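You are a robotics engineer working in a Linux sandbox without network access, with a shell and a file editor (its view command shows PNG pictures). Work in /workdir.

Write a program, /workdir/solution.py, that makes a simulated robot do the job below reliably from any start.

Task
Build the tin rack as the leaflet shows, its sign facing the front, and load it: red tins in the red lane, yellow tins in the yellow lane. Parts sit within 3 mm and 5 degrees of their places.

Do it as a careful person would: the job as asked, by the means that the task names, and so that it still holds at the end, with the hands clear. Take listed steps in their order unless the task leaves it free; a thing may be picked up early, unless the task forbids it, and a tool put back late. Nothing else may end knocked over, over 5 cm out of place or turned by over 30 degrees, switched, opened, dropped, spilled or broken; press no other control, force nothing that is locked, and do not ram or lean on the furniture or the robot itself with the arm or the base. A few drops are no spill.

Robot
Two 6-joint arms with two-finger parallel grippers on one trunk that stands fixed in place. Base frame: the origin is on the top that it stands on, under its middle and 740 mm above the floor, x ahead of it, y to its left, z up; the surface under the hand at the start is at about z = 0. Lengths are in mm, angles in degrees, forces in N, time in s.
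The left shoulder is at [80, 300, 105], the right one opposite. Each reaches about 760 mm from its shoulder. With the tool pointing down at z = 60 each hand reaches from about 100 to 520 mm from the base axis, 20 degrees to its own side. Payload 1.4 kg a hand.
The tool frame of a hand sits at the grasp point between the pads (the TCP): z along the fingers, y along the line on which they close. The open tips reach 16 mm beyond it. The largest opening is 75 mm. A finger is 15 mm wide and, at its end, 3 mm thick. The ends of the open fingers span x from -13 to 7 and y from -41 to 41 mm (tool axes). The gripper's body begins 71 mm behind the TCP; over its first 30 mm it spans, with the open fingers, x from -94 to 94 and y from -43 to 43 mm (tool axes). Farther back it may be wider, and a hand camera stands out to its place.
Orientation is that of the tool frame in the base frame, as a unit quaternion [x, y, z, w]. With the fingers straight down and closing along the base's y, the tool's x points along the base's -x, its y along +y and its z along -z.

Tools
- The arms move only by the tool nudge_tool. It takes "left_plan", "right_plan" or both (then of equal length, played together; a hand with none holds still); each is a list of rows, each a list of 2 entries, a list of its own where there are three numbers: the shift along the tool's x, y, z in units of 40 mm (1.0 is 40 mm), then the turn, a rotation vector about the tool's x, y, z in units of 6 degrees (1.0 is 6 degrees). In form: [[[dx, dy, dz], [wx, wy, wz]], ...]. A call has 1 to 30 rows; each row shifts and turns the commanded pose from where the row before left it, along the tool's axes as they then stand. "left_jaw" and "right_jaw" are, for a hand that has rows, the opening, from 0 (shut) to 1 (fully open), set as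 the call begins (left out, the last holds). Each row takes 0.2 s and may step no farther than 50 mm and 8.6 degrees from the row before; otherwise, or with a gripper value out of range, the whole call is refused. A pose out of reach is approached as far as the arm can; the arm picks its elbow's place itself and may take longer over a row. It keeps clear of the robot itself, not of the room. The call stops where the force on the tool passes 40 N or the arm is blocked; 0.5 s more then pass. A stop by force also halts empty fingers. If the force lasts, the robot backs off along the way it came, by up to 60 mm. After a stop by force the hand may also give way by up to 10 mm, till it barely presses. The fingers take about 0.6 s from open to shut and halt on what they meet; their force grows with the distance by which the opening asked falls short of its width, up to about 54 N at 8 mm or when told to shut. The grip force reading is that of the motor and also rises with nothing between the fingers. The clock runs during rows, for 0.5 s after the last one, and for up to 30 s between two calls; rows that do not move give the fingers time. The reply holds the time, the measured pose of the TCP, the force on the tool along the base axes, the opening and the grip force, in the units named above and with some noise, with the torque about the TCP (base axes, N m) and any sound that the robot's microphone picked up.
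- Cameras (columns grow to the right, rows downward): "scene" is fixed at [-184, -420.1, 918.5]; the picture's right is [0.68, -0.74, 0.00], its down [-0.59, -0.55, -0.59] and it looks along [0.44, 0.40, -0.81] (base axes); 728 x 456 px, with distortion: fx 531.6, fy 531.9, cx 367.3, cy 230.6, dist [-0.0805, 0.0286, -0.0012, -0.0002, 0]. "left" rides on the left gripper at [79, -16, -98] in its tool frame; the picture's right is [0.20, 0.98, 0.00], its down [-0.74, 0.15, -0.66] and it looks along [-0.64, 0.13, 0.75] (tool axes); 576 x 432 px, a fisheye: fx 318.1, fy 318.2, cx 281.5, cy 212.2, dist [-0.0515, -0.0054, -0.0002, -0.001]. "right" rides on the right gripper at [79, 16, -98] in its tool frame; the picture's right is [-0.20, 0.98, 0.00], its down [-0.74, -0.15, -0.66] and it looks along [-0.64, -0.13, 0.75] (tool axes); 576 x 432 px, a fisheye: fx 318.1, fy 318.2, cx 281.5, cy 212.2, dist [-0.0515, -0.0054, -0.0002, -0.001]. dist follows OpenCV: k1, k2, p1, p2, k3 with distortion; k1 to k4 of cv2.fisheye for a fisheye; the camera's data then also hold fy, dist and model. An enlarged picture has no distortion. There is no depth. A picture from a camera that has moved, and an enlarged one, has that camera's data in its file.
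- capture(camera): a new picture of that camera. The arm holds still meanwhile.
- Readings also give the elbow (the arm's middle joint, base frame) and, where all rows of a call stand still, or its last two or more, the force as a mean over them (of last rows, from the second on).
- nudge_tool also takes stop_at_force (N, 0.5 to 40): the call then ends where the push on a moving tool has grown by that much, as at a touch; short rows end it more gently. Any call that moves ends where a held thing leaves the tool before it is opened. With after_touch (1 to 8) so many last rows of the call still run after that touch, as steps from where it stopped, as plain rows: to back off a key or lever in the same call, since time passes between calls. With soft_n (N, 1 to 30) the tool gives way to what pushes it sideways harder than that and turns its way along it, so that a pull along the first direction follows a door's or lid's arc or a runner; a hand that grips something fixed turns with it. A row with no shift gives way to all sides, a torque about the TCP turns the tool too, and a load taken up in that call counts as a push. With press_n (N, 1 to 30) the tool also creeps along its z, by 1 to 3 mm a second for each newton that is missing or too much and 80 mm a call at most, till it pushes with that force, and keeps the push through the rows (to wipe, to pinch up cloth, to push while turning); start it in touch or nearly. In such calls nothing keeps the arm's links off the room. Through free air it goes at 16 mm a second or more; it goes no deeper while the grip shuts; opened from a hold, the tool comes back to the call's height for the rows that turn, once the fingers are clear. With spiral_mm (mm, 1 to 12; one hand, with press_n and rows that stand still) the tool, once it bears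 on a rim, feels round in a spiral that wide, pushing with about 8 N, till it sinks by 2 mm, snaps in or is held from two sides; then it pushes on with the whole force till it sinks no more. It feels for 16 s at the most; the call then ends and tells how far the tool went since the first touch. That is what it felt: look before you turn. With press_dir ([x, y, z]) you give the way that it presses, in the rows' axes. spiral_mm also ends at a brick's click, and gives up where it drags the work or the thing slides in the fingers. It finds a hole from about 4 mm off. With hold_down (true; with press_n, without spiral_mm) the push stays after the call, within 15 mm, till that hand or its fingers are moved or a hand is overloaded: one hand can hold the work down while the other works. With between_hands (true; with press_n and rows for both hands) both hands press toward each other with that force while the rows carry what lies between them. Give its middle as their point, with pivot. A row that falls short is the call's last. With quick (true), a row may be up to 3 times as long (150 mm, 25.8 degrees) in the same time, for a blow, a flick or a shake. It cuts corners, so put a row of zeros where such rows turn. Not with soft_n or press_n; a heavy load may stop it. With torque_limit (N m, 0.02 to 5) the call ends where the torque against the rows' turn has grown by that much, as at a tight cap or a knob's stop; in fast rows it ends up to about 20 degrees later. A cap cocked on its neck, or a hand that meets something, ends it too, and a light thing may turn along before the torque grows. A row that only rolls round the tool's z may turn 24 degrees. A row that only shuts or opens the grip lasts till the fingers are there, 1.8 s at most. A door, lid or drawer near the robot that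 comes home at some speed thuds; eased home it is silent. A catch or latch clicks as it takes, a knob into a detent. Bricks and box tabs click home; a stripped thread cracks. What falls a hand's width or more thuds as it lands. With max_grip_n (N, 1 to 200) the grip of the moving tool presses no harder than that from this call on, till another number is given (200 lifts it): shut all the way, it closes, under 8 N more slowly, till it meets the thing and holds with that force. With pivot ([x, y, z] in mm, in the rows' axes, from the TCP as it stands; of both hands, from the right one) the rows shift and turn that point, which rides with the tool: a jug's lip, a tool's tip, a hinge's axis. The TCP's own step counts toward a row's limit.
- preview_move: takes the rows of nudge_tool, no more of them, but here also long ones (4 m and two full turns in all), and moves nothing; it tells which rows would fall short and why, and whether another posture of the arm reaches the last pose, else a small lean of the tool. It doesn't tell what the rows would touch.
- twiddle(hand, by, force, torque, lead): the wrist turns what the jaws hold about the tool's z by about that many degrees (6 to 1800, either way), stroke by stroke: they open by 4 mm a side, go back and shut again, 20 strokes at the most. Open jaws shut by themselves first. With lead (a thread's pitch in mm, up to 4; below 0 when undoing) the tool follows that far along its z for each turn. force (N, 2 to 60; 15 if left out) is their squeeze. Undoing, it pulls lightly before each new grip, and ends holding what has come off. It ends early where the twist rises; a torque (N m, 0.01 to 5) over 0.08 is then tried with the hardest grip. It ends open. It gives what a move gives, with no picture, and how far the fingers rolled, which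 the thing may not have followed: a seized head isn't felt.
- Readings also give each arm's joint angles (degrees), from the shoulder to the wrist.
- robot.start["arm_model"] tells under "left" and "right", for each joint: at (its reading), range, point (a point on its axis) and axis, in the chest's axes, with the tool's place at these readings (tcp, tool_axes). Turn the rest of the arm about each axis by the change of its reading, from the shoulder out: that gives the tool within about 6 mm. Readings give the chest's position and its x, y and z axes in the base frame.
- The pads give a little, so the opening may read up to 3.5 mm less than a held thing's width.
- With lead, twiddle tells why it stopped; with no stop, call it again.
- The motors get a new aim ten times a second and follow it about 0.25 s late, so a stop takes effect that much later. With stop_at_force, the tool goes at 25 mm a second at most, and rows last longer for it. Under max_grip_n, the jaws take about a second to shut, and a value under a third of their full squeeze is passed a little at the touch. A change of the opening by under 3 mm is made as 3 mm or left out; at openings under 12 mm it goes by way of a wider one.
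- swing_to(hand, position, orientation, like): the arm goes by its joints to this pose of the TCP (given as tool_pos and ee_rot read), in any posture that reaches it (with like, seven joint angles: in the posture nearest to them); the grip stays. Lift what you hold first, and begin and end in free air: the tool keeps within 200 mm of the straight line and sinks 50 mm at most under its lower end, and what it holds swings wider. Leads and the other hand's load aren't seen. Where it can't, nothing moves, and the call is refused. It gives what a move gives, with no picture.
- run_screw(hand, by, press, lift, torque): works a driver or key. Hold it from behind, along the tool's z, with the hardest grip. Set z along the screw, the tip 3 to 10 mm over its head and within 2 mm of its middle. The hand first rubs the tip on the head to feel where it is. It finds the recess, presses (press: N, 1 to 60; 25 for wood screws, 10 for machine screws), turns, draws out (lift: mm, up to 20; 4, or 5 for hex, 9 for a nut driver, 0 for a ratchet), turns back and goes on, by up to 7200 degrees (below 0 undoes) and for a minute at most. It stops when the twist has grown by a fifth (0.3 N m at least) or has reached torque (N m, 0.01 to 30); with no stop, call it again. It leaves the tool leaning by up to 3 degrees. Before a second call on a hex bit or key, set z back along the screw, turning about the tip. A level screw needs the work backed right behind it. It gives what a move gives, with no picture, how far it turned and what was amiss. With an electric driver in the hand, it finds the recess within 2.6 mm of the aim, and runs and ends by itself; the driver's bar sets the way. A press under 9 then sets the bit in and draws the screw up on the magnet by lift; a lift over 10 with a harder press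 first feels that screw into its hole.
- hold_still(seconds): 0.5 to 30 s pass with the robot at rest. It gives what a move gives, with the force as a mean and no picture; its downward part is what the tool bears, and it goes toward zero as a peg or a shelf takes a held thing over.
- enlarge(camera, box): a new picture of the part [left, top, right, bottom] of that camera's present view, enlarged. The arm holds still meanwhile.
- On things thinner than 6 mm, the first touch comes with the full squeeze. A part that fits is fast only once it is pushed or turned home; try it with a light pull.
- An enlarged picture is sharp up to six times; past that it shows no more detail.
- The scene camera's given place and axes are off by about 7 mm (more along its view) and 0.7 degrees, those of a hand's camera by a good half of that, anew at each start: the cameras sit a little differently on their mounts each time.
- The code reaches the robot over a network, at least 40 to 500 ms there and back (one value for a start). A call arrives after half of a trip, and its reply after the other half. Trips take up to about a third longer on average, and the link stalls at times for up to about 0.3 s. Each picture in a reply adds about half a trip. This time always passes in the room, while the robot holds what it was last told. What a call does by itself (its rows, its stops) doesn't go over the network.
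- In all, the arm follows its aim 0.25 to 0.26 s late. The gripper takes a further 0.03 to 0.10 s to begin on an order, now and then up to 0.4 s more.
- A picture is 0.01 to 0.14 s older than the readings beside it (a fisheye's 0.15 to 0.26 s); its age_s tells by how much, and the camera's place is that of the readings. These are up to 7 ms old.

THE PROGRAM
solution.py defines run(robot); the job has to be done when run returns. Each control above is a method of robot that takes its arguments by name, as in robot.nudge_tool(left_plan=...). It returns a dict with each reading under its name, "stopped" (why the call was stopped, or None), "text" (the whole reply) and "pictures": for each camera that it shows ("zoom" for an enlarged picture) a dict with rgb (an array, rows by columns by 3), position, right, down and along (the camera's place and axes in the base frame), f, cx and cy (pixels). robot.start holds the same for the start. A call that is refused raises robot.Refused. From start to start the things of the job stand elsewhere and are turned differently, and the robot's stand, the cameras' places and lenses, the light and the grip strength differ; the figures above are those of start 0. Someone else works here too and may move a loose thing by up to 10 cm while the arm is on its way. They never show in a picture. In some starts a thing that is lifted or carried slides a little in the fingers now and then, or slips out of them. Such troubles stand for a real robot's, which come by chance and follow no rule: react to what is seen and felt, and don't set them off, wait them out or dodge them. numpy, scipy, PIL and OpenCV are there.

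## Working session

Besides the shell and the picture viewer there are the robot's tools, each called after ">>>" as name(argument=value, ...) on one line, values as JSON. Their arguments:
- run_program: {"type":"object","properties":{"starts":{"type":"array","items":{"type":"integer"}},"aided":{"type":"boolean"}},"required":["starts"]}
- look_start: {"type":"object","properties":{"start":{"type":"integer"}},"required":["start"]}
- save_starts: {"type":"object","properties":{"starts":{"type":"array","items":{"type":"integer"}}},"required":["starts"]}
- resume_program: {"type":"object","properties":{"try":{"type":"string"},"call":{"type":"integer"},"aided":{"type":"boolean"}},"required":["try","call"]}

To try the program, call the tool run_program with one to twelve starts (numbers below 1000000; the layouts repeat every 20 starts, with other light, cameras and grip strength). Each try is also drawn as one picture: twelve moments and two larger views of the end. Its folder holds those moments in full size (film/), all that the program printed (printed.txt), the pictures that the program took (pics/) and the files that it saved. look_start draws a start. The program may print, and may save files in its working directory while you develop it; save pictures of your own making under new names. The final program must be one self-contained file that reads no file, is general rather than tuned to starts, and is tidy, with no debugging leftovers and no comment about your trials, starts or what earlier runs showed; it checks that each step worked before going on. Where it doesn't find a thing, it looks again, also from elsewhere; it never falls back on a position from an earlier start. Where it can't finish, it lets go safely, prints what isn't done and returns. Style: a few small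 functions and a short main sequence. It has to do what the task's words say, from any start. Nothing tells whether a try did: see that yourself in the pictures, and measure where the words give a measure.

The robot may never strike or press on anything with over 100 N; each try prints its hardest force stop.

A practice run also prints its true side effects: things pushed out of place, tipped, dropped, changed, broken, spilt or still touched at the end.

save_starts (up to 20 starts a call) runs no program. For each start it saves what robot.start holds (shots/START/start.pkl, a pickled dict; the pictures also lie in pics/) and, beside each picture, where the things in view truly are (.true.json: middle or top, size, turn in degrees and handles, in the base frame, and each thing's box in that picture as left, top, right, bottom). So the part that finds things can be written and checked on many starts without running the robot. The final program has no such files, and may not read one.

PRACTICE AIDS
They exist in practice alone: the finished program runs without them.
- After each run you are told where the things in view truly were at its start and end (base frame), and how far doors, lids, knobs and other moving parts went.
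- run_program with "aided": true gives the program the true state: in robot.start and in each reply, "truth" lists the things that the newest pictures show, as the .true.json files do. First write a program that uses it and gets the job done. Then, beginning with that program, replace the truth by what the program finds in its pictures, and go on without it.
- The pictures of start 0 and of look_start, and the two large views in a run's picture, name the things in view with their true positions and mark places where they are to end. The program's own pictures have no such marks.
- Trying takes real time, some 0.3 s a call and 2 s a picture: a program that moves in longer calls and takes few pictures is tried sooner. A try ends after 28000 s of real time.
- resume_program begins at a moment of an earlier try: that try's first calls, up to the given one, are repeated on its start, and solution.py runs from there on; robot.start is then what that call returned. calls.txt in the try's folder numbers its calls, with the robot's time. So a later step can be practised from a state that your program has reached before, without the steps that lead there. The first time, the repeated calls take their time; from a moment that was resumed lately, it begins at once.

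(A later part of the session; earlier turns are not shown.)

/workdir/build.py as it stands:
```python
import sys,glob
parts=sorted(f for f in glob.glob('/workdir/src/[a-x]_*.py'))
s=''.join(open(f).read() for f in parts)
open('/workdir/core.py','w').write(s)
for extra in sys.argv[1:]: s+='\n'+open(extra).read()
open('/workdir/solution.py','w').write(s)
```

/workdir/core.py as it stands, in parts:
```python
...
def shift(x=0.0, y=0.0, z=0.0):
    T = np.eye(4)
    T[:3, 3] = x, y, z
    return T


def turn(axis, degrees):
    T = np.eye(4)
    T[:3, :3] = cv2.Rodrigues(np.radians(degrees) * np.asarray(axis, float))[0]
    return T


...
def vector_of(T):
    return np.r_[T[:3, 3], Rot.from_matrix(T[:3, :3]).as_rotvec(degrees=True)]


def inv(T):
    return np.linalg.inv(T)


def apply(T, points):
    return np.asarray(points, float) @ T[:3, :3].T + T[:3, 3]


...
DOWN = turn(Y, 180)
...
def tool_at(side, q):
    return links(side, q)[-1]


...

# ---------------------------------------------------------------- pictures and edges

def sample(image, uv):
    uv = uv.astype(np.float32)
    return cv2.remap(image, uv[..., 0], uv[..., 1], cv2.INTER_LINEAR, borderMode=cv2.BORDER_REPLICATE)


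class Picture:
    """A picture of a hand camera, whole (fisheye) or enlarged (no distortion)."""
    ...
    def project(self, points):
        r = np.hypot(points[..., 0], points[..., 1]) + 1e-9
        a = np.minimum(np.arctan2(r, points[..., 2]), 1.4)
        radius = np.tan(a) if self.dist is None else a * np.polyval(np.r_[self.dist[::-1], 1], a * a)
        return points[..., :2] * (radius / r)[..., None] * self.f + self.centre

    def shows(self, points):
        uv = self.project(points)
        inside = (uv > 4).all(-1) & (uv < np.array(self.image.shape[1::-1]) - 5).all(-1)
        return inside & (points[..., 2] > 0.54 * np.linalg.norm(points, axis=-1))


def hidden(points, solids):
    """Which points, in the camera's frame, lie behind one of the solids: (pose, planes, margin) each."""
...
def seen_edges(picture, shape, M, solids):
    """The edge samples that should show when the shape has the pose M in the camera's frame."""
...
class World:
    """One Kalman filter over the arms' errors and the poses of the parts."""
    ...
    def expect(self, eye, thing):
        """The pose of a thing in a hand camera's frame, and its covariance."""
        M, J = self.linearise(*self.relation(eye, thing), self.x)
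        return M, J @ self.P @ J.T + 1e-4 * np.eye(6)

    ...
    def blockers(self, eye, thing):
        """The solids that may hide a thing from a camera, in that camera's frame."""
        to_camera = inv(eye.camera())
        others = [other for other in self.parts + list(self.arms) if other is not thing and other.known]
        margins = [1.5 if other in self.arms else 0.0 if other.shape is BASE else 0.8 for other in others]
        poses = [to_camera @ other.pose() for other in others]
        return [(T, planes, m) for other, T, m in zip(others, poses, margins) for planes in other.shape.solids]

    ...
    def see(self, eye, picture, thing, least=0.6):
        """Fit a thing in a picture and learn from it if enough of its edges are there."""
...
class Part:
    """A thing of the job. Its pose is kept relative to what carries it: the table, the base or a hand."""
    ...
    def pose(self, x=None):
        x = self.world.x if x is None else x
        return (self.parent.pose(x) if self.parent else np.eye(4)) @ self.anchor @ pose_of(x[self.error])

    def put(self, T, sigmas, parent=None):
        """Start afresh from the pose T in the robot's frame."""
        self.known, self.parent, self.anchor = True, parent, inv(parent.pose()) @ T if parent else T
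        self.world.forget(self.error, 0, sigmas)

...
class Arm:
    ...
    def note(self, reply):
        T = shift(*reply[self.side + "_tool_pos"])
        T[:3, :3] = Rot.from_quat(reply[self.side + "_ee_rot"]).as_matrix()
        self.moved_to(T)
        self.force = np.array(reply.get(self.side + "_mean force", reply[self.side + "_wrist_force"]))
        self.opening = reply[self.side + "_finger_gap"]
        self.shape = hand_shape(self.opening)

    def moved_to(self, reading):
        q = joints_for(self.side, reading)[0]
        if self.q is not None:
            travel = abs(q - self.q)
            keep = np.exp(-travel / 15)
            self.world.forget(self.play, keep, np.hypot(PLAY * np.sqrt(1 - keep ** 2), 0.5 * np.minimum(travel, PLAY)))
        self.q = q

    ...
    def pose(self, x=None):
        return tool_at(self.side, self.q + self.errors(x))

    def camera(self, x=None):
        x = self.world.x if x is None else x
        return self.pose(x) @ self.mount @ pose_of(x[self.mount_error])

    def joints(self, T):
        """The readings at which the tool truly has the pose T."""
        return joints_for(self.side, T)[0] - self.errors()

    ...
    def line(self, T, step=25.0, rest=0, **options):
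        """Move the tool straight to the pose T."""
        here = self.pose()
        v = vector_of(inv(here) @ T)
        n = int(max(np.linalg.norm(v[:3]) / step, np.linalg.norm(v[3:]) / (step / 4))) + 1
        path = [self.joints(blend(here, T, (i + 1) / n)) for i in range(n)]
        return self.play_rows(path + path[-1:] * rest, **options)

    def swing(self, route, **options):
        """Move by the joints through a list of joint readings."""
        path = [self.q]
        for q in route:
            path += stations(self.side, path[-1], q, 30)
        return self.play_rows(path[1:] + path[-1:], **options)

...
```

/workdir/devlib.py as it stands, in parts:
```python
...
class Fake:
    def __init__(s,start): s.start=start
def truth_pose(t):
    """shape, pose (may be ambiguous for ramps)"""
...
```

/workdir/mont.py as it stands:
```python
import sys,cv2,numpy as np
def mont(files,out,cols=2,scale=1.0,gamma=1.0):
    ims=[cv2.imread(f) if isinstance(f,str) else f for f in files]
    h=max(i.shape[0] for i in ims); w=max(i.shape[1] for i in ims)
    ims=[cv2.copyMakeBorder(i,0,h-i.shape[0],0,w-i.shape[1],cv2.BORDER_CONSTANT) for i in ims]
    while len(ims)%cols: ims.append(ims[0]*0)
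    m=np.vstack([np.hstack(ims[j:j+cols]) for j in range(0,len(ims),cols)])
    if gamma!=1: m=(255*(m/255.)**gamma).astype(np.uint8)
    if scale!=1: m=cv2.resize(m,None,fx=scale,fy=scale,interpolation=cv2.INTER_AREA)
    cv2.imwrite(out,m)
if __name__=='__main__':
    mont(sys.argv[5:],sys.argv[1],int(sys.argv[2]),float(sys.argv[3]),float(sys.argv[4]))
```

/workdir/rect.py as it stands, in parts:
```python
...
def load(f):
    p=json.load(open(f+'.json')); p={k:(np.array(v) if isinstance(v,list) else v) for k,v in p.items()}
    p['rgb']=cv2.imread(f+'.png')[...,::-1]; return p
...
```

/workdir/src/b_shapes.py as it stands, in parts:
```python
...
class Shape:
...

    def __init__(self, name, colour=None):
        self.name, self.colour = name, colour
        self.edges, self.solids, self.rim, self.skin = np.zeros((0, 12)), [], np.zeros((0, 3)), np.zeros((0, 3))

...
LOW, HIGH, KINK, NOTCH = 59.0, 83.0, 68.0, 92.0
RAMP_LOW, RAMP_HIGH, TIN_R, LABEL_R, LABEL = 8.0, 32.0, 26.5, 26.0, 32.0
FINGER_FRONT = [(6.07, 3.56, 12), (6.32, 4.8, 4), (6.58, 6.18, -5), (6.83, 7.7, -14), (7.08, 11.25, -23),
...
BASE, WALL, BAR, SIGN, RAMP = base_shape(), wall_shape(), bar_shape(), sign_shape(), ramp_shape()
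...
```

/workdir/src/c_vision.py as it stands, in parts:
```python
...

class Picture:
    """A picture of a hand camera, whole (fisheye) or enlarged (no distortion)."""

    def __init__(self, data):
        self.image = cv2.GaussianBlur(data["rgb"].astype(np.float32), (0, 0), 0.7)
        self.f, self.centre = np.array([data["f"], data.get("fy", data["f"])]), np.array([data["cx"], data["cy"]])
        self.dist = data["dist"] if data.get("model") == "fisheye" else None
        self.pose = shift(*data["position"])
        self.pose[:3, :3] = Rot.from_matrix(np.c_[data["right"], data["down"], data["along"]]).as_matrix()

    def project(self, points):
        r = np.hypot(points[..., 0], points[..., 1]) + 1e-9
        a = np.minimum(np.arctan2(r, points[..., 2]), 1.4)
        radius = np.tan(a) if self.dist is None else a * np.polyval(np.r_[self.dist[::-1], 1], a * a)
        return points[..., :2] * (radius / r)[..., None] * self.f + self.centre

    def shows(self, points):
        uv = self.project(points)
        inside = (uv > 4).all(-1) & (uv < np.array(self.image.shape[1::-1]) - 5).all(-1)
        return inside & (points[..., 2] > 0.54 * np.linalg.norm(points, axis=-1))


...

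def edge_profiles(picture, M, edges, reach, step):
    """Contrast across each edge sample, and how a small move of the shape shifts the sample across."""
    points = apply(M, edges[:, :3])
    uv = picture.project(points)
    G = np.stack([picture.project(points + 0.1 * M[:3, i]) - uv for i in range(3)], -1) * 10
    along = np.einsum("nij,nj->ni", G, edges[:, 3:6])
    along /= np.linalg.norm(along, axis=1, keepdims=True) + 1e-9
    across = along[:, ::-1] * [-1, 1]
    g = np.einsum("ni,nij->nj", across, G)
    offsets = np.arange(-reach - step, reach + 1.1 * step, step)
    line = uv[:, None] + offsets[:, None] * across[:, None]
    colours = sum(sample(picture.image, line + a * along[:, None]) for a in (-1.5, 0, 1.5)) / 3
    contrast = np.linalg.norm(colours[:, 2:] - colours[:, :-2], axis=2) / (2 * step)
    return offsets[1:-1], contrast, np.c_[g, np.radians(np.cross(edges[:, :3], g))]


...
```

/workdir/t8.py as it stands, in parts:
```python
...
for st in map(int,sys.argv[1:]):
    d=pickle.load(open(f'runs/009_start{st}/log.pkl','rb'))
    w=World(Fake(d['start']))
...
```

View /workdir/v/a.png

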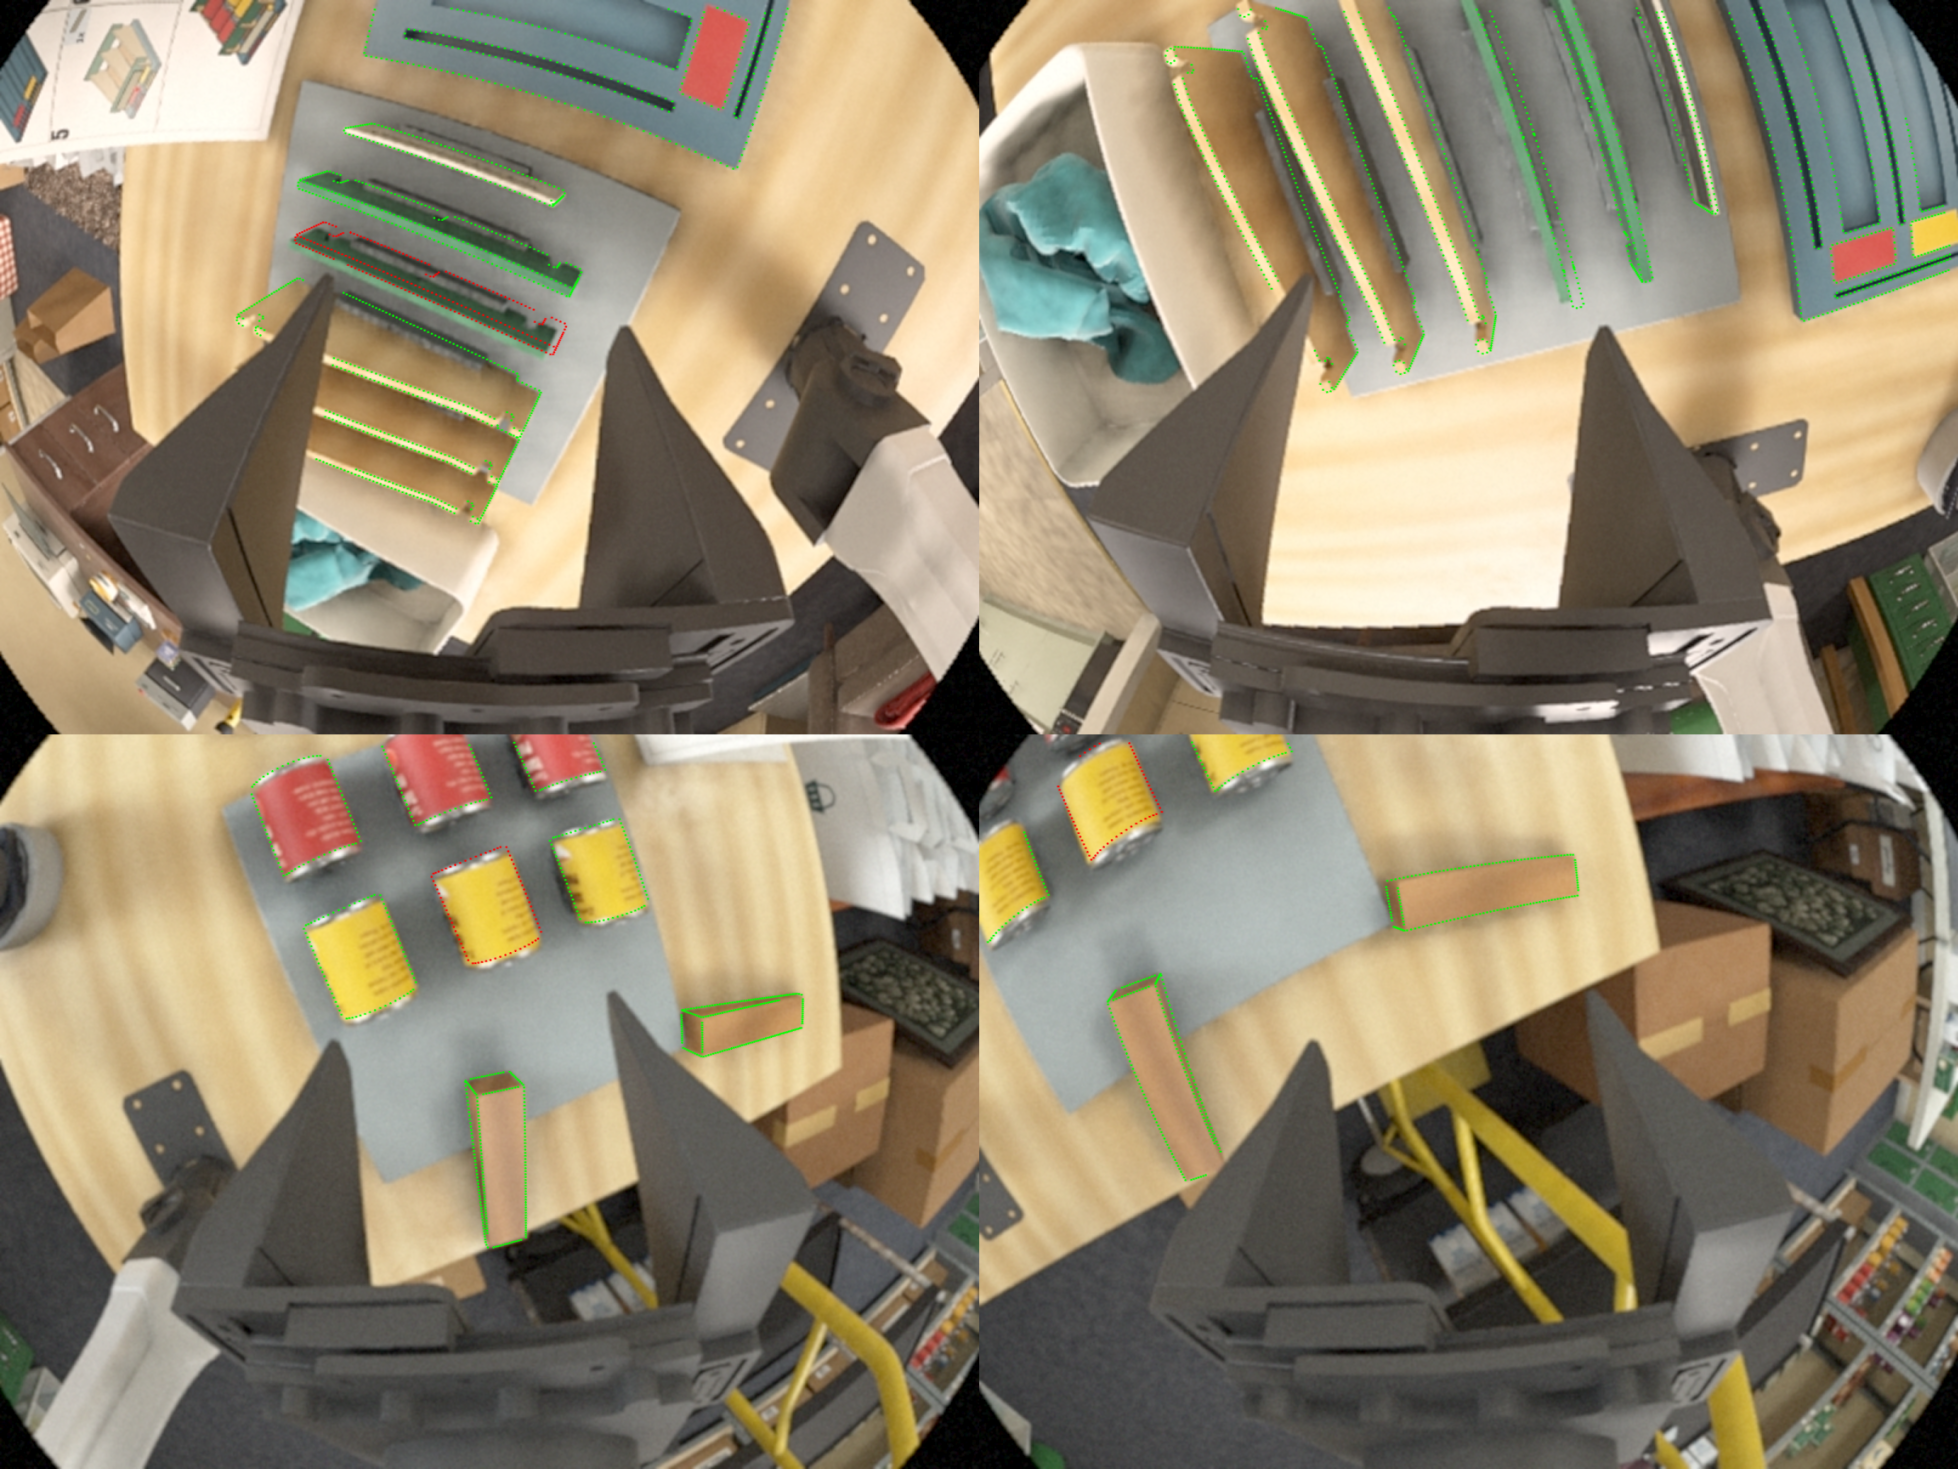

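```bash
cd /workdir && sed -i 's/RAMP_LOW, RAMP_HIGH, TIN_R, LABEL_R, LABEL = 8.0,/RAMP_LOW, RAMP_HIGH, TIN_R, LABEL_R, LABEL = 14.0,/' src/b_shapes.py && python3 build.py && python3 - <<'E'
import pickle,numpy as np
np.set_printoptions(precision=2,suppress=True)
for i in range(0,20):
    s=pickle.load(open(f'shots/{i}/start.pkl','rb')); p=s['pictures']['scene']; print(i,p['position'],p['along'],p['f'],s['pictures']['left']['f'],end=' | ' if i%2==0 else '\n')
E
cat > t9.py <<'E'
from devlib import *
from collections import defaultdict
S=defaultdict(list); keep={}
for st in (3,8,11,14,15,17):
    d=pickle.load(open(f'runs/009_start{st}/log.pkl','rb'))
    w=World(Fake(d['start']))
    for arm in w.arms:
        pic=Picture(d['start']['pictures'][arm.side]); w.see(arm,pic,arm)
    parts=[]
    for t in d['start']['truth']:
        sh,T=truth_pose(t)
        if sh is None: continue
        p=Part(w,sh); p.put(T,[.5,.5,.3,.1,.1,.4] if sh is not RAMP else [2,2,2,4,4,.5]); p.true=T; parts.append(p)
    for rep in range(2):
      for i,l in enumerate(d['log']):
        arm=getattr(w,l['side']); pic=Picture(l['pic']); arm.moved_to(pic.pose@inv(arm.mount))
        for p in parts:
            if rep==0 and p.shape is not BASE: continue
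            M,C=w.expect(arm,p)
            if len(seen_edges(pic,p.shape,M,w.blockers(arm,p)))<30: continue
            w.see(arm,pic,p,0.7)
        if rep==0: continue
        C=inv(arm.camera())
        g=arm.opening/2
        fp=np.array([(7,s*(g+t),z) for s in(-1,1) for t,z in((4,-20),(6,-28),(8,-35),(9,-42),(11,-48))])
        fc=np.log(sample(pic.image,pic.project(apply(C@arm.pose(),fp))[None])[0]+1)
        grey=np.median(fc,0)
        print(st,i,l['side'][0],np.round([grey[0]-grey[1],grey[2]-grey[1],np.exp(grey[1])],2),end=' ') if i in(0,2,3,6) else None
        def add(name,pts,bl):
            pts=pts[pic.shows(pts)]
            pts=pts[~hidden(pts,bl)]
            if len(pts):
                c=np.log(sample(pic.image,pic.project(pts)[None])[0]+1)-grey
                S[name]+=list(np.c_[c[:,0]-c[:,1],c[:,2]-c[:,1],c[:,1]])
        for p in parts:
            M=C@p.pose()
            add(p.shape.colour,apply(M,p.shape.skin),w.blockers(arm,p)+[(M,pl,-0.4) for pl in p.shape.solids])
        b=parts[0].pose()
        add('table',apply(C,[(x,y,0) for x in (130,150) for y in range(-150,200,20)]),w.blockers(arm,None))
        sg=[p for p in parts if p.shape is SIGN][0]
        add('board',apply(C@sg.pose(),[(x,y,0) for x in (-120,120) for y in range(0,200,20)]),w.blockers(arm,None))
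        add('signback',apply(C@sg.pose(),[(x,1.6,25) for x in range(-60,60,20)]),w.blockers(arm,None))
    print()
    keep[st]=[(p.shape.name,p.pose()) for p in parts]
    for p in parts:
        if p.shape is RAMP: print('   ramp',vector_of(inv(p.true)@p.pose()))
pickle.dump((dict(S),keep),open('col.pkl','wb'))
for k,v in S.items():
    v=np.array(v); print(k,len(v),'r/g',np.percentile(v[:,0],[3,20,50,80,97]),'b/g',np.percentile(v[:,1],[3,20,50,80,97]),'g',np.percentile(v[:,2],[3,50,97]))
E
python3 t9.py
```

```text
0 [-184.  -420.1  918.5] [ 0.44  0.4  -0.81] 531.6 318.1 | 1 [-396.6 -767.1  947.1] [ 0.51  0.58 -0.63] 566.0 318.1
2 [-664.9 -981.8 1121.3] [ 0.56  0.58 -0.59] 566.0 318.1 | 3 [ -316.  -1011.8  1356.7] [ 0.37  0.57 -0.73] 566.0 318.1
4 [-140.8 -913.6 1029.2] [ 0.29  0.65 -0.7 ] 563.4 318.1 | 5 [-315.5  656.4  565.8] [ 0.68 -0.56 -0.48] 566.0 318.1
6 [-252.3  678.1  705.5] [ 0.52 -0.59 -0.62] 513.0 318.1 | 7 [-326.5  553.3 1207.9] [ 0.46 -0.34 -0.82] 566.0 318.1
8 [ -292.8 -1207.6  1208.7] [ 0.35  0.68 -0.65] 566.0 318.1 | 9 [ -69.7 -834.9 1067.6] [ 0.32  0.6  -0.73] 566.0 318.1
10 [-170.9  690.1 1154.4] [ 0.33 -0.49 -0.81] 566.0 318.1 | 11 [-162.6 1040.9  853.3] [ 0.3  -0.76 -0.58] 566.0 318.1
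12 [-258.6  635.7 1212.8] [ 0.4  -0.37 -0.84] 566.0 318.1 | 13 [-234.9  543.9 1246. ] [ 0.34 -0.37 -0.86] 566.0 318.1
14 [-114.8  542.5 1208.4] [ 0.34 -0.44 -0.83] 519.7 318.1 | 15 [ -84.1 -682.   854.3] [ 0.44  0.59 -0.68] 549.7 318.1
16 [-178.1 -643.4 1182. ] [ 0.31  0.49 -0.82] 566.0 318.1 | 17 [-444.1 -738.5 1059.4] [ 0.53  0.49 -0.69] 566.0 318.1
18 [-112.4  680.7 1221.4] [ 0.29 -0.46 -0.84] 566.0 318.1 | 19 [-104.  -770.  1138.8] [ 0.29  0.57 -0.77] 566.0 318.1
3 0 l [ 0.12 -0.12 51.04] 3 2 l [ 0.15 -0.16 53.64] 3 3 r [-0.   -0.03 78.17] 3 6 r [ 0.03 -0.08 56.15] 
   ramp [-0.85  2.5   0.8   1.8   0.75 -0.21]
   ramp [-1.62 -0.92 -0.1   0.36 -3.71 -0.65]
8 0 l [ 0.15 -0.13 41.76] 8 2 l [ 0.12 -0.18 32.81] 8 3 r [ 0.1  -0.07 66.64] 8 6 r [ 0.11 -0.12 44.48] 
   ramp [ 0.33 -1.48 -0.81 -5.33  0.19  0.07]
   ramp [ 0.55  0.5  -1.1  -0.35 -4.05  0.3 ]
11 0 l [ 0.1  -0.13 49.76] 11 2 l [ 0.11 -0.11 45.81] 11 3 r [ 0.06 -0.04 61.51] 11 6 r [ 0.05 -0.06 64.52] 
   ramp [ 0.45  0.45  2.62  1.81  0.67 -0.03]
   ramp [ 0.67  0.7   1.22 -1.95  1.35  0.19]
14 0 l [ 0.17 -0.17 50.64] 14 2 l [ 0.14 -0.21 41.45] 14 3 r [ 0.14 -0.13 84.1 ] 14 6 r [ 0.15 -0.14 64.34] 
   ramp [-1.13  0.52 -0.21  0.31  2.53 -0.19]
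   ramp [-0.21  1.98  1.19  1.93  0.72  0.4 ]
15 0 l [ 0.16 -0.17 45.59] 15 2 l [ 0.2  -0.22 29.65] 15 3 r [ 0.09 -0.09 79.95] 15 6 r [ 0.09 -0.09 57.55] 
   ramp [-1.85 -2.5   1.56 -1.36  0.15  0.29]
   ramp [-0.94 -0.48 -0.32  1.58 -3.44 -0.27]
17 0 l [ 0.27 -0.2  47.43] 17 2 l [ 0.31 -0.29 36.62] 17 3 r [ 0.1  -0.06 80.55] 17 6 r [ 0.11 -0.07 60.91] 
   ramp [ 1.67  4.26 -0.68 -3.02  0.58  0.51]
   ramp [-1.89  6.15 -2.9   0.61  3.67 -0.28]
blue 658 r/g [-0.44 -0.39 -0.34 -0.3  -0.26] b/g [0.11 0.14 0.17 0.22 0.27] g [0.05 0.65 1.11]
wood 1204 r/g [-0.15  0.02  0.1   0.21  0.32] b/g [-0.64 -0.48 -0.31 -0.19  0.14] g [0.03 0.74 1.9 ]
green 952 r/g [-0.78 -0.69 -0.61 -0.38 -0.14] b/g [-0.39 -0.25 -0.21 -0.06  0.17] g [-0.51  0.68  1.22]
red 1589 r/g [0.   0.46 0.88 1.16 1.34] b/g [-0.25 -0.15 -0.09 -0.04  0.04] g [-1.   -0.06  0.96]
cream 394 r/g [-0.19 -0.08 -0.05 -0.01  0.08] b/g [-0.24 -0.09 -0.01  0.03  0.18] g [0.51 1.25 1.89]
table 626 r/g [-0.07  0.04  0.1   0.16  0.21] b/g [-0.44 -0.38 -0.31 -0.23 -0.02] g [0.29 1.1  1.78]
board 195 r/g [-0.22 -0.18 -0.15 -0.12 -0.07] b/g [-0.03  0.06  0.11  0.14  0.21] g [0.28 1.08 1.6 ]
yellow 1610 r/g [-0.08  0.09  0.19  0.27  0.37] b/g [-2.06 -1.58 -1.23 -0.49  0.03] g [-0.29  0.83  1.6 ]
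brown 1208 r/g [0.22 0.31 0.35 0.4  0.45] b/g [-0.61 -0.55 -0.47 -0.37 -0.25] g [0.07 0.57 0.94]
```

```bash
cd /workdir && sed -i 's/c=np.log(sample(pic.image,pic.project(pts)\[None\])\[0\]+1)-grey/c=np.log(sample(pic.image,pic.project(pts)[None])[0]+1)/; s/S\[name\]+=list(np.c_\[c\[:,0\]-c\[:,1\],c\[:,2\]-c\[:,1\],c\[:,1\]\])/S[name]+=list(np.c_[c[:,0]-c[:,1],c[:,2]-c[:,1],np.exp(c[:,1]),0*c[:,1]+st,0*c[:,1]+(i>2)])/' t9.py && python3 t9.py | tail -9 && python3 - <<'E'
import pickle,numpy as np,cv2
np.set_printoptions(precision=2,suppress=True)
S,_=pickle.load(open('/workdir/col.pkl','rb'))
im=np.full((900,1000,3),255,np.uint8)
col=dict(blue=(255,0,0),wood=(0,160,255),green=(0,160,0),red=(0,0,255),cream=(200,0,200),table=(0,0,0),board=(150,150,150),yellow=(0,220,220),brown=(30,60,130))
P=lambda a,b:(int(400+a*400),int(150-b*400))
for a in np.arange(-1,1.6,.25): cv2.line(im,P(a,1),P(a,-3),(225,225,225)); cv2.putText(im,str(a),(P(a,0)[0],12),0,.4,(0,0,0))
for b in np.arange(-2,.6,.25): cv2.line(im,P(-2,b),P(3,b),(225,225,225)); cv2.putText(im,str(b),(0,P(0,b)[1]),0,.4,(0,0,0))
for k in ('red','yellow','green','wood','brown','table','board','blue','cream'):
    for v in S[k]: cv2.circle(im,P(v[0],v[1]),1,col[k],-1)
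cv2.imwrite('/workdir/v/a.png',im)
for k in ('blue','table','brown'):
    v=np.array(S[k])
    print(k,[tuple(np.median(v[(v[:,3]==st)&(v[:,4]==r),:2],0).round(2).tolist()) for st in (3,8,11,14,15,17) for r in (0,1) if ((v[:,3]==st)&(v[:,4]==r)).any()])
E
```

```text
blue 658 r/g [-0.3  -0.27 -0.23 -0.17 -0.09] b/g [0.01 0.03 0.05 0.08 0.1 ] g [ 72.42  97.97 133.27]
wood 1204 r/g [0.07 0.18 0.25 0.39 0.53] b/g [-0.86 -0.68 -0.49 -0.37 -0.13] g [ 37.79  82.94 213.67]
green 952 r/g [-0.61 -0.54 -0.45 -0.22  0.14] b/g [-0.56 -0.44 -0.37 -0.28 -0.1 ] g [ 25.65  82.02 139.34]
red 1589 r/g [0.12 0.55 0.98 1.25 1.44] b/g [-0.35 -0.24 -0.18 -0.13 -0.07] g [ 23.96  57.53 119.97]
cream 394 r/g [0.04 0.08 0.1  0.15 0.26] b/g [-0.46 -0.24 -0.18 -0.14 -0.11] g [ 80.06 157.33 216.48]
table 626 r/g [0.1  0.18 0.22 0.28 0.33] b/g [-0.54 -0.49 -0.44 -0.39 -0.14] g [ 85.33 164.07 210.81]
board 195 r/g [-0.04 -0.01  0.01  0.05  0.15] b/g [-0.16 -0.11 -0.08 -0.06 -0.02] g [ 67.42 118.74 182.24]
yellow 1610 r/g [0.05 0.18 0.27 0.37 0.48] b/g [-2.14 -1.68 -1.32 -0.59 -0.09] g [ 43.34 131.25 207.7 ]
brown 1208 r/g [0.3  0.38 0.46 0.52 0.57] b/g [-0.73 -0.67 -0.57 -0.48 -0.35] g [ 61.15  88.02 130.84]
blue [(-0.1899999976158142, 0.03999999910593033), (-0.2800000011920929, 0.10000000149011612), (-0.23999999463558197, 0.05000000074505806), (-0.25, 0.07999999821186066), (-0.25, 0.07999999821186066), (-0.27000001072883606, 0.07999999821186066), (-0.18000000715255737, 0.009999999776482582), (-0.1599999964237213, 0.019999999552965164), (-0.25999999046325684, 0.05000000074505806), (-0.25999999046325684, 0.07000000029802322), (-0.10000000149011612, 0.019999999552965164), (-0.20000000298023224, 0.05999999865889549)]
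table [(0.20000000298023224, -0.4000000059604645), (0.1599999964237213, -0.4099999964237213), (0.2199999988079071, -0.41999998688697815), (0.25999999046325684, -0.4099999964237213), (0.20000000298023224, -0.4000000059604645), (0.20999999344348907, -0.4099999964237213), (0.20000000298023224, -0.44999998807907104), (0.25999999046325684, -0.46000000834465027), (0.23000000417232513, -0.46000000834465027), (0.25, -0.44999998807907104), (0.3100000023841858, -0.4699999988079071), (0.2800000011920929, -0.44999998807907104)]
brown [(0.36000001430511475, -0.49000000953674316), (0.46000000834465027, -0.5299999713897705), (0.4099999964237213, -0.5199999809265137), (0.41999998688697815, -0.5299999713897705), (0.5, -0.6200000047683716), (0.5099999904632568, -0.6700000166893005), (0.5299999713897705, -0.6200000047683716)]
```

View /workdir/v/a.png

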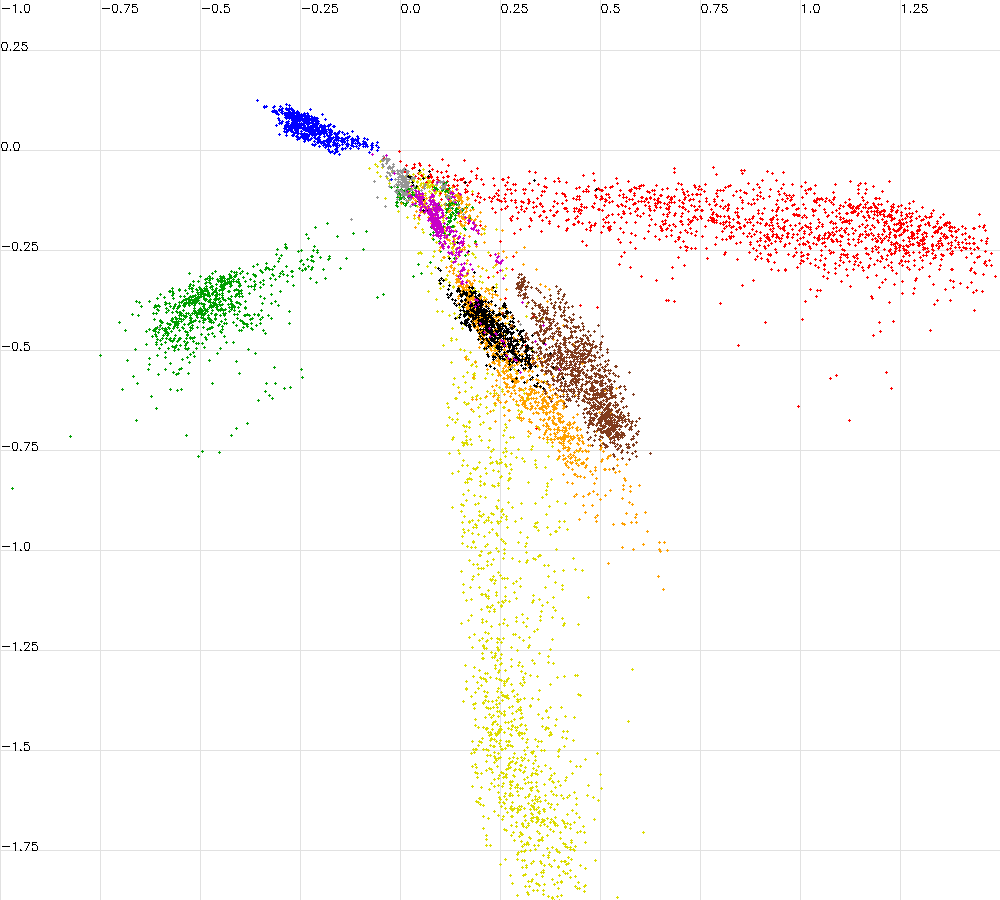

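```bash
cd /workdir
python3 - <<'E'
import re
s=open('/workdir/src/c_vision.py').read()
s=s.replace('''class Picture:''','''COLOURS = {"blue": [(-1, 1, 0.06), (0, 1, -0.14)], "green": [(-1, 0, 0.12), (0, -1, 0.16)],
           "red": [(1, 0.7, 0.36)], "yellow": [(-1.5, -1, 0.42), (1, 0, 0.0)],
           "brown": [(1, 0.45, 0.12), (0, -1, 0.26), (-1, -0.7, -0.3)], "wood": [(0, -1, 0.24), (1, 0, 0.02), (0, 1, -1.2)],
           "cream": [(1, 0, -0.08), (-1, 0, -0.35), (0, 1, -0.5), (0, -1, 0.0)]}


def likeness(rgb, colour):
    """From 0 to 1, how well pixels lie within a colour's bounds on log red over green and log blue over green."""
    r, g, b = np.moveaxis(np.log(rgb + 2), -1, 0)
    inside = np.min([u * (r - g) + v * (b - g) - bound for u, v, bound in COLOURS[colour]], 0)
    return np.clip(inside / 0.08 + 0.5, 0, 1)


class Picture:''')
s=s.replace('''def edge_profiles(picture, M, edges, reach, step):
    """Contrast across each edge sample, and how a small move of the shape shifts the sample across."""''','''def edge_profiles(picture, shape, M, edges, reach, step):
    """Contrast across each edge sample, where the shape's colour is on the inner side of it,
    and how a small move of the shape shifts the sample across."""''')
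s=s.replace('''    return offsets[1:-1], contrast, np.c_''','''    if shape.painted:
        to_lens, faces = inv(M)[:3, 3] - edges[:, :3], (edges[:, 6:9], edges[:, 9:])
        outline = (to_lens * faces[0]).sum(1) * (to_lens * faces[1]).sum(1) < 0
        outward = (g * sum(n / np.linalg.norm(n, axis=1, keepdims=True) for n in faces)).sum(1) * outline
        before, after = (likeness(sample(picture.image, line[:, 1:-1] + d * across[:, None]), shape.colour) for d in (-2, 2))
        contrast *= 0.1 + 0.9 * np.maximum(before * (outward >= 0)[:, None], after * (outward <= 0)[:, None])
    return offsets[1:-1], contrast, np.c_''')
s=s.replace('edge_profiles(picture, M,','edge_profiles(picture, shape, M,')
open('/workdir/src/c_vision.py','w').write(s)
s=open('/workdir/src/b_shapes.py').read()
s=s.replace('''    def __init__(self, name, colour=None):
        self.name, self.colour = name, colour
''','''    def __init__(self, name, colour=None):
        self.name, self.colour, self.painted = name, colour, colour not in (None, "blue", "cream")
''')
open('/workdir/src/b_shapes.py','w').write(s)
E
python3 build.py && python3 t8.py 3 17 | grep -v "tin \["
```

```text
left fingers 0.95 74 [ 0.9  -3.09 -0.57  0.02 -0.12 -0.32] [0.68 0.38 0.39 0.19 0.25 0.17]
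right fingers 0.96 74 [ 1.84  3.51 -9.12  0.15  0.13  0.23] [0.72 0.46 0.39 0.21 0.26 0.18]
0 left base 0.99/746 wall 0.79/29 cros 0.72/123 cros 0.74/197 red  0.86/35 red  0.75/51 sign 0.93/119
1 left base 1.00/309 wall 0.98/95 wall 1.00/103 wall 0.76/205 cros 0.51/229 cros 0.79/230 sign 0.68/120
2 left base 1.00/460 wall 0.73/224 wall 0.78/241 wall 0.74/205 cros 0.41/125 cros 0.95/171 sign 0.81/126
3 right base 1.00/554 red  0.78/54 red  0.59/74 red  0.77/69 yell 0.59/68 yell 0.78/69
4 right ramp 0.88/196 ramp 0.97/200 red  0.75/76 red  0.92/52 red  1.00/38 yell 0.75/76 yell 0.70/76 yell 0.72/74
5 right ramp 0.94/141 yell 0.81/73
6 right ramp 0.74/154 ramp 0.89/200 yell 0.89/36 yell 0.75/73 yell 0.79/33
base [-0.45 -0.19  0.03 -0.16 -0.02  0.34]
wall [-1.4   1.66  0.04  0.02  0.02  0.55]
wall [-1.3   1.47  0.03  0.05  0.03  0.62]
wall [-0.98  1.26  0.06  0.06  0.03  0.61]
cross bar [-6.26 -6.05 -0.12  0.    0.01  0.48]
cross bar [-0.1   0.95 -0.1  -0.    0.02  0.8 ]
ramp [-2.2   1.97  2.55  1.22  0.46 -0.49]
ramp [-3.27 -2.34  2.63 -0.02 -3.01 -0.4 ]
sign [ 1.67  1.32  0.06 -0.01  0.03  0.93]
[ 1.23 -0.29  0.57  0.73 -0.84  1.46]
[ 0.4   0.16 -0.95  0.72 -1.25 -0.43]
cpu 15.396293442
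left fingers 0.93 74 [ 2.11  1.99 -0.62 -0.2   0.16  0.06] [0.7  0.43 0.4  0.22 0.26 0.17]
right fingers 1.0 74 [-2.27  1.06 -7.22  0.09 -0.15 -0.07] [0.7  0.42 0.37 0.2  0.25 0.17]
0 left base 0.98/767 wall 0.72/167 cros 0.74/163 cros 0.74/174 sign 0.70/104
1 left wall 0.80/165 wall 0.72/181 wall 0.49/243 cros 0.42/230 cros 0.38/165 sign 0.99/96
2 left base 0.67/75 wall 0.63/243 wall 0.98/148 wall 0.87/149 cros 0.62/163 cros 0.65/154 sign 0.49/79
3 right base 0.98/806 red  0.48/42 red  0.43/68 yell 0.56/45 sign 0.75/36
4 right base 0.90/96 ramp 0.71/136 ramp 0.95/202 red  0.58/76 red  0.45/76 red  0.58/74 yell 0.39/44 yell 0.33/73 yell 0.42/57
5 right ramp 0.96/141 ramp 0.88/196 red  0.38/61 yell 0.38/76 yell 0.27/56
6 right ramp 0.99/161 ramp 0.89/57 red  0.65/46 yell 0.46/69 yell 0.38/76 yell 0.46/76
base [-2.29 -1.25  0.31 -0.17 -0.07 -0.24]
wall [-4.76  1.8   0.25 -0.02  0.04 -1.4 ]
wall [-6.98  2.73 -0.08  0.08  0.   -1.19]
wall [-1.51  2.24 -0.03 -0.08 -0.03 -0.72]
cross bar [-1.57  3.04 -0.22 -0.   -0.02 -0.6 ]
cross bar [-1.03  3.39 -0.35  0.01 -0.   -0.54]
ramp [ 2.16  5.91 -2.46 -2.52  0.09  0.26]
ramp [-3.17  7.31 -2.96  0.62  4.14 -0.92]
sign [-0.96  3.86  0.12 -0.01 -0.   -0.43]
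[ 0.35  0.74  0.4   1.77  0.71 -2.85]
[ 2.05 -0.93  0.54 -2.14 -2.63  0.2 ]
cpu 15.898693205
```

```bash
cd /workdir && python3 - <<'E'
import cv2
from mont import mont
L=[cv2.imread(f'v/{n}.png')[:520,100:1100] for n in ('f3_0','f17_0','f17_1','f17_4')]
mont(L,'v/a.png',2,0.95)
E
```

```text
(no output)
```

View /workdir/v/a.png

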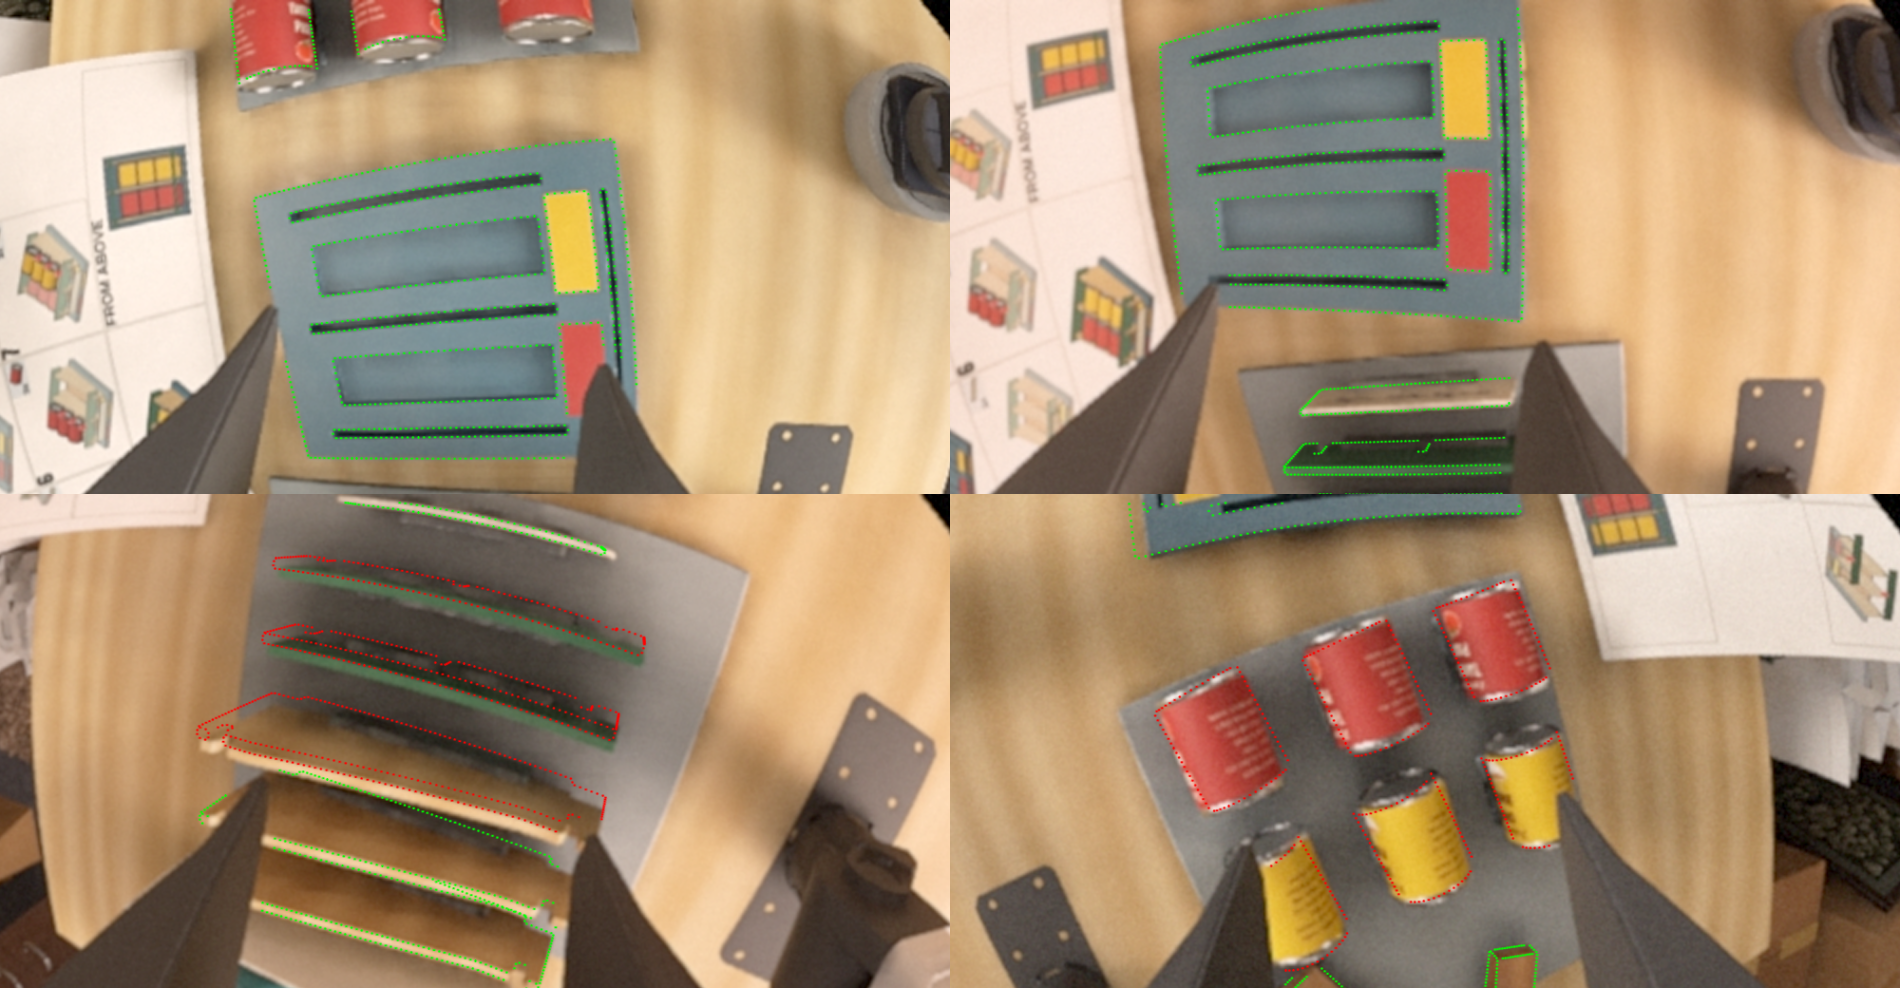

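```bash
cd /workdir
cat > exp_fric.py <<'E'
import pickle
def run(robot):
    w=World(robot); arm=w.left; log=[]
    T=shift(320,120,150)@DOWN@turn(Y,-25)
    q0=arm.joints(T)
    print(q0)
    arm.line(arm.pose()@shift(60,0,-35))
    arm.swing([q0])
    aim=[q0.copy()]
    def cmd(path,tag):
        poses=[tool_at('left',q) for q in [aim[0]]+list(path)]
        steps=[vector_of(inv(a)@b) for a,b in zip(poses,poses[1:])]
        r=robot.nudge_tool(left_plan=[[(v[:3]/40).tolist(),(v[3:]/6).tolist()] for v in steps]); arm.note(r); aim[0]=path[-1]
        log.append((tag,path[-1]-q0,arm.q-q0,arm.force))
    for s in list(np.arange(0,2.01,.2))+list(np.arange(1.8,-2.01,-.2))+list(np.arange(-1.8,0.01,.2)):
        cmd([q0+s],'loop')
    rng=np.random.default_rng(0)
    for A,n,hold in ((1.0,8,1),(1.0,8,2),(1.5,14,2),(1.5,28,1)):
        for i in range(5):
            q=q0+rng.uniform(-.4,.4,6)
            cmd([q+A*(1-k/n)*(-1)**k for k in range(n) for _ in range(hold)]+[q],f'd{A},{n},{hold}')
    pickle.dump(log,open('log.pkl','wb'))
E
python3 build.py exp_fric.py
```

```text
(no output)
```

>>> run_program(starts=[0])

```text
start 0: the program crashed; ended at 81 s after 54 calls; force stops 0; side effects: none; picture: runs/010_start0/film.png
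truly, at the start (base frame, mm): tin rack base middle [318.0, 66.0, 11.0], turned -94.0 degrees; lane wall middle [310.0, 468.0, 51.0], turned -99.0 degrees; lane wall middle [303.0, 423.0, 51.0], turned -99.0 degrees; lane wall middle [296.0, 377.0, 51.0], turned -99.0 degrees; cross bar middle [289.0, 332.0, 27.0], turned -9.0 degrees; cross bar middle [282.0, 286.0, 27.0], turned -9.0 degrees; lane ramp middle [279.0, -310.0, 25.0], turned 80.0 degrees; lane ramp middle [317.0, -409.0, 25.0], turned 47.0 degrees; tomato paste tin middle [255.0, -119.0, 36.0], turned -101.0 degrees; tomato paste tin middle [341.0, -137.0, 36.0], turned -101.0 degrees; tomato paste tin middle [428.0, -155.0, 36.0], turned -101.0 degrees; chilli paste tin middle [235.0, -217.0, 36.0], turned -101.0 degrees; chilli paste tin middle [321.0, -235.0, 36.0], turned -101.0 degrees; chilli paste tin middle [407.0, -253.0, 36.0], turned -101.0 degrees; rack sign middle [275.0, 241.0, 27.0], turned -9.0 degrees; tin board middle [318.0, -248.0, 9.0], turned -102.0 degrees
truly, at the end (base frame, mm): tin rack base middle [318.0, 66.0, 11.0], turned -94.0 degrees; lane wall middle [310.0, 468.0, 51.0], turned -99.0 degrees; lane wall middle [303.0, 423.0, 51.0], turned -99.0 degrees; lane wall middle [296.0, 377.0, 51.0], turned -99.0 degrees; cross bar middle [289.0, 332.0, 27.0], turned -9.0 degrees; cross bar middle [282.0, 286.0, 27.0], turned -9.0 degrees; lane ramp middle [279.0, -310.0, 25.0], turned 80.0 degrees; lane ramp middle [317.0, -409.0, 25.0], turned 47.0 degrees; tomato paste tin middle [255.0, -119.0, 36.0], turned -101.0 degrees; tomato paste tin middle [341.0, -137.0, 36.0], turned -101.0 degrees; tomato paste tin middle [428.0, -155.0, 36.0], turned -101.0 degrees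; chilli paste tin middle [235.0, -217.0, 36.0], turned -101.0 degrees; chilli paste tin middle [321.0, -235.0, 36.0], turned -101.0 degrees; chilli paste tin middle [407.0, -253.0, 36.0], turned -101.0 degrees; rack sign middle [275.0, 241.0, 27.0], turned -9.0 degrees; tin board middle [318.0, -248.0, 9.0], turned -102.0 degrees
[-38.09592638  -1.12249736 100.37308661  60.59757251  15.11439008
  35.39501347]
Traceback (most recent call last):
  File "solution.py", line 703, in run
    cmd([q+A*(1-k/n)*(-1)**k for k in range(n) for _ in range(hold)]+[q],f'd{A},{n},{hold}')
    ~~~^^^^^^^^^^^^^^^^^^^^^^^^^^^^^^^^^^^^^^^^^^^^^^^^^^^^^^^^^^^^^^^^^^^^^^^^^^^^^^^^^^^^^
  File "solution.py", line 695, in cmd
    r=robot.nudge_tool(left_plan=[[(v[:3]/40).tolist(),(v[3:]/6).tolist()] for v in steps]); arm.note(r); aim[0]=path[-1]
Refused: row 3 steps farther than a row can; nothing moved
```

```bash
cd /workdir && sed -i 's/for A,n,hold in ((1.0,8,1),(1.0,8,2),(1.5,14,2),(1.5,28,1)):/for A,n,hold in ((1.0,8,1),(1.0,8,2),(1.5,14,2),(1.5,28,1)):\n        A=A*np.array([1,-1,1,1,1,1])/; s/f.d{A},{n},{hold}./f"d{A[0]},{n},{hold}"/' exp_fric.py && python3 build.py exp_fric.py
```

```text
(no output)
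```

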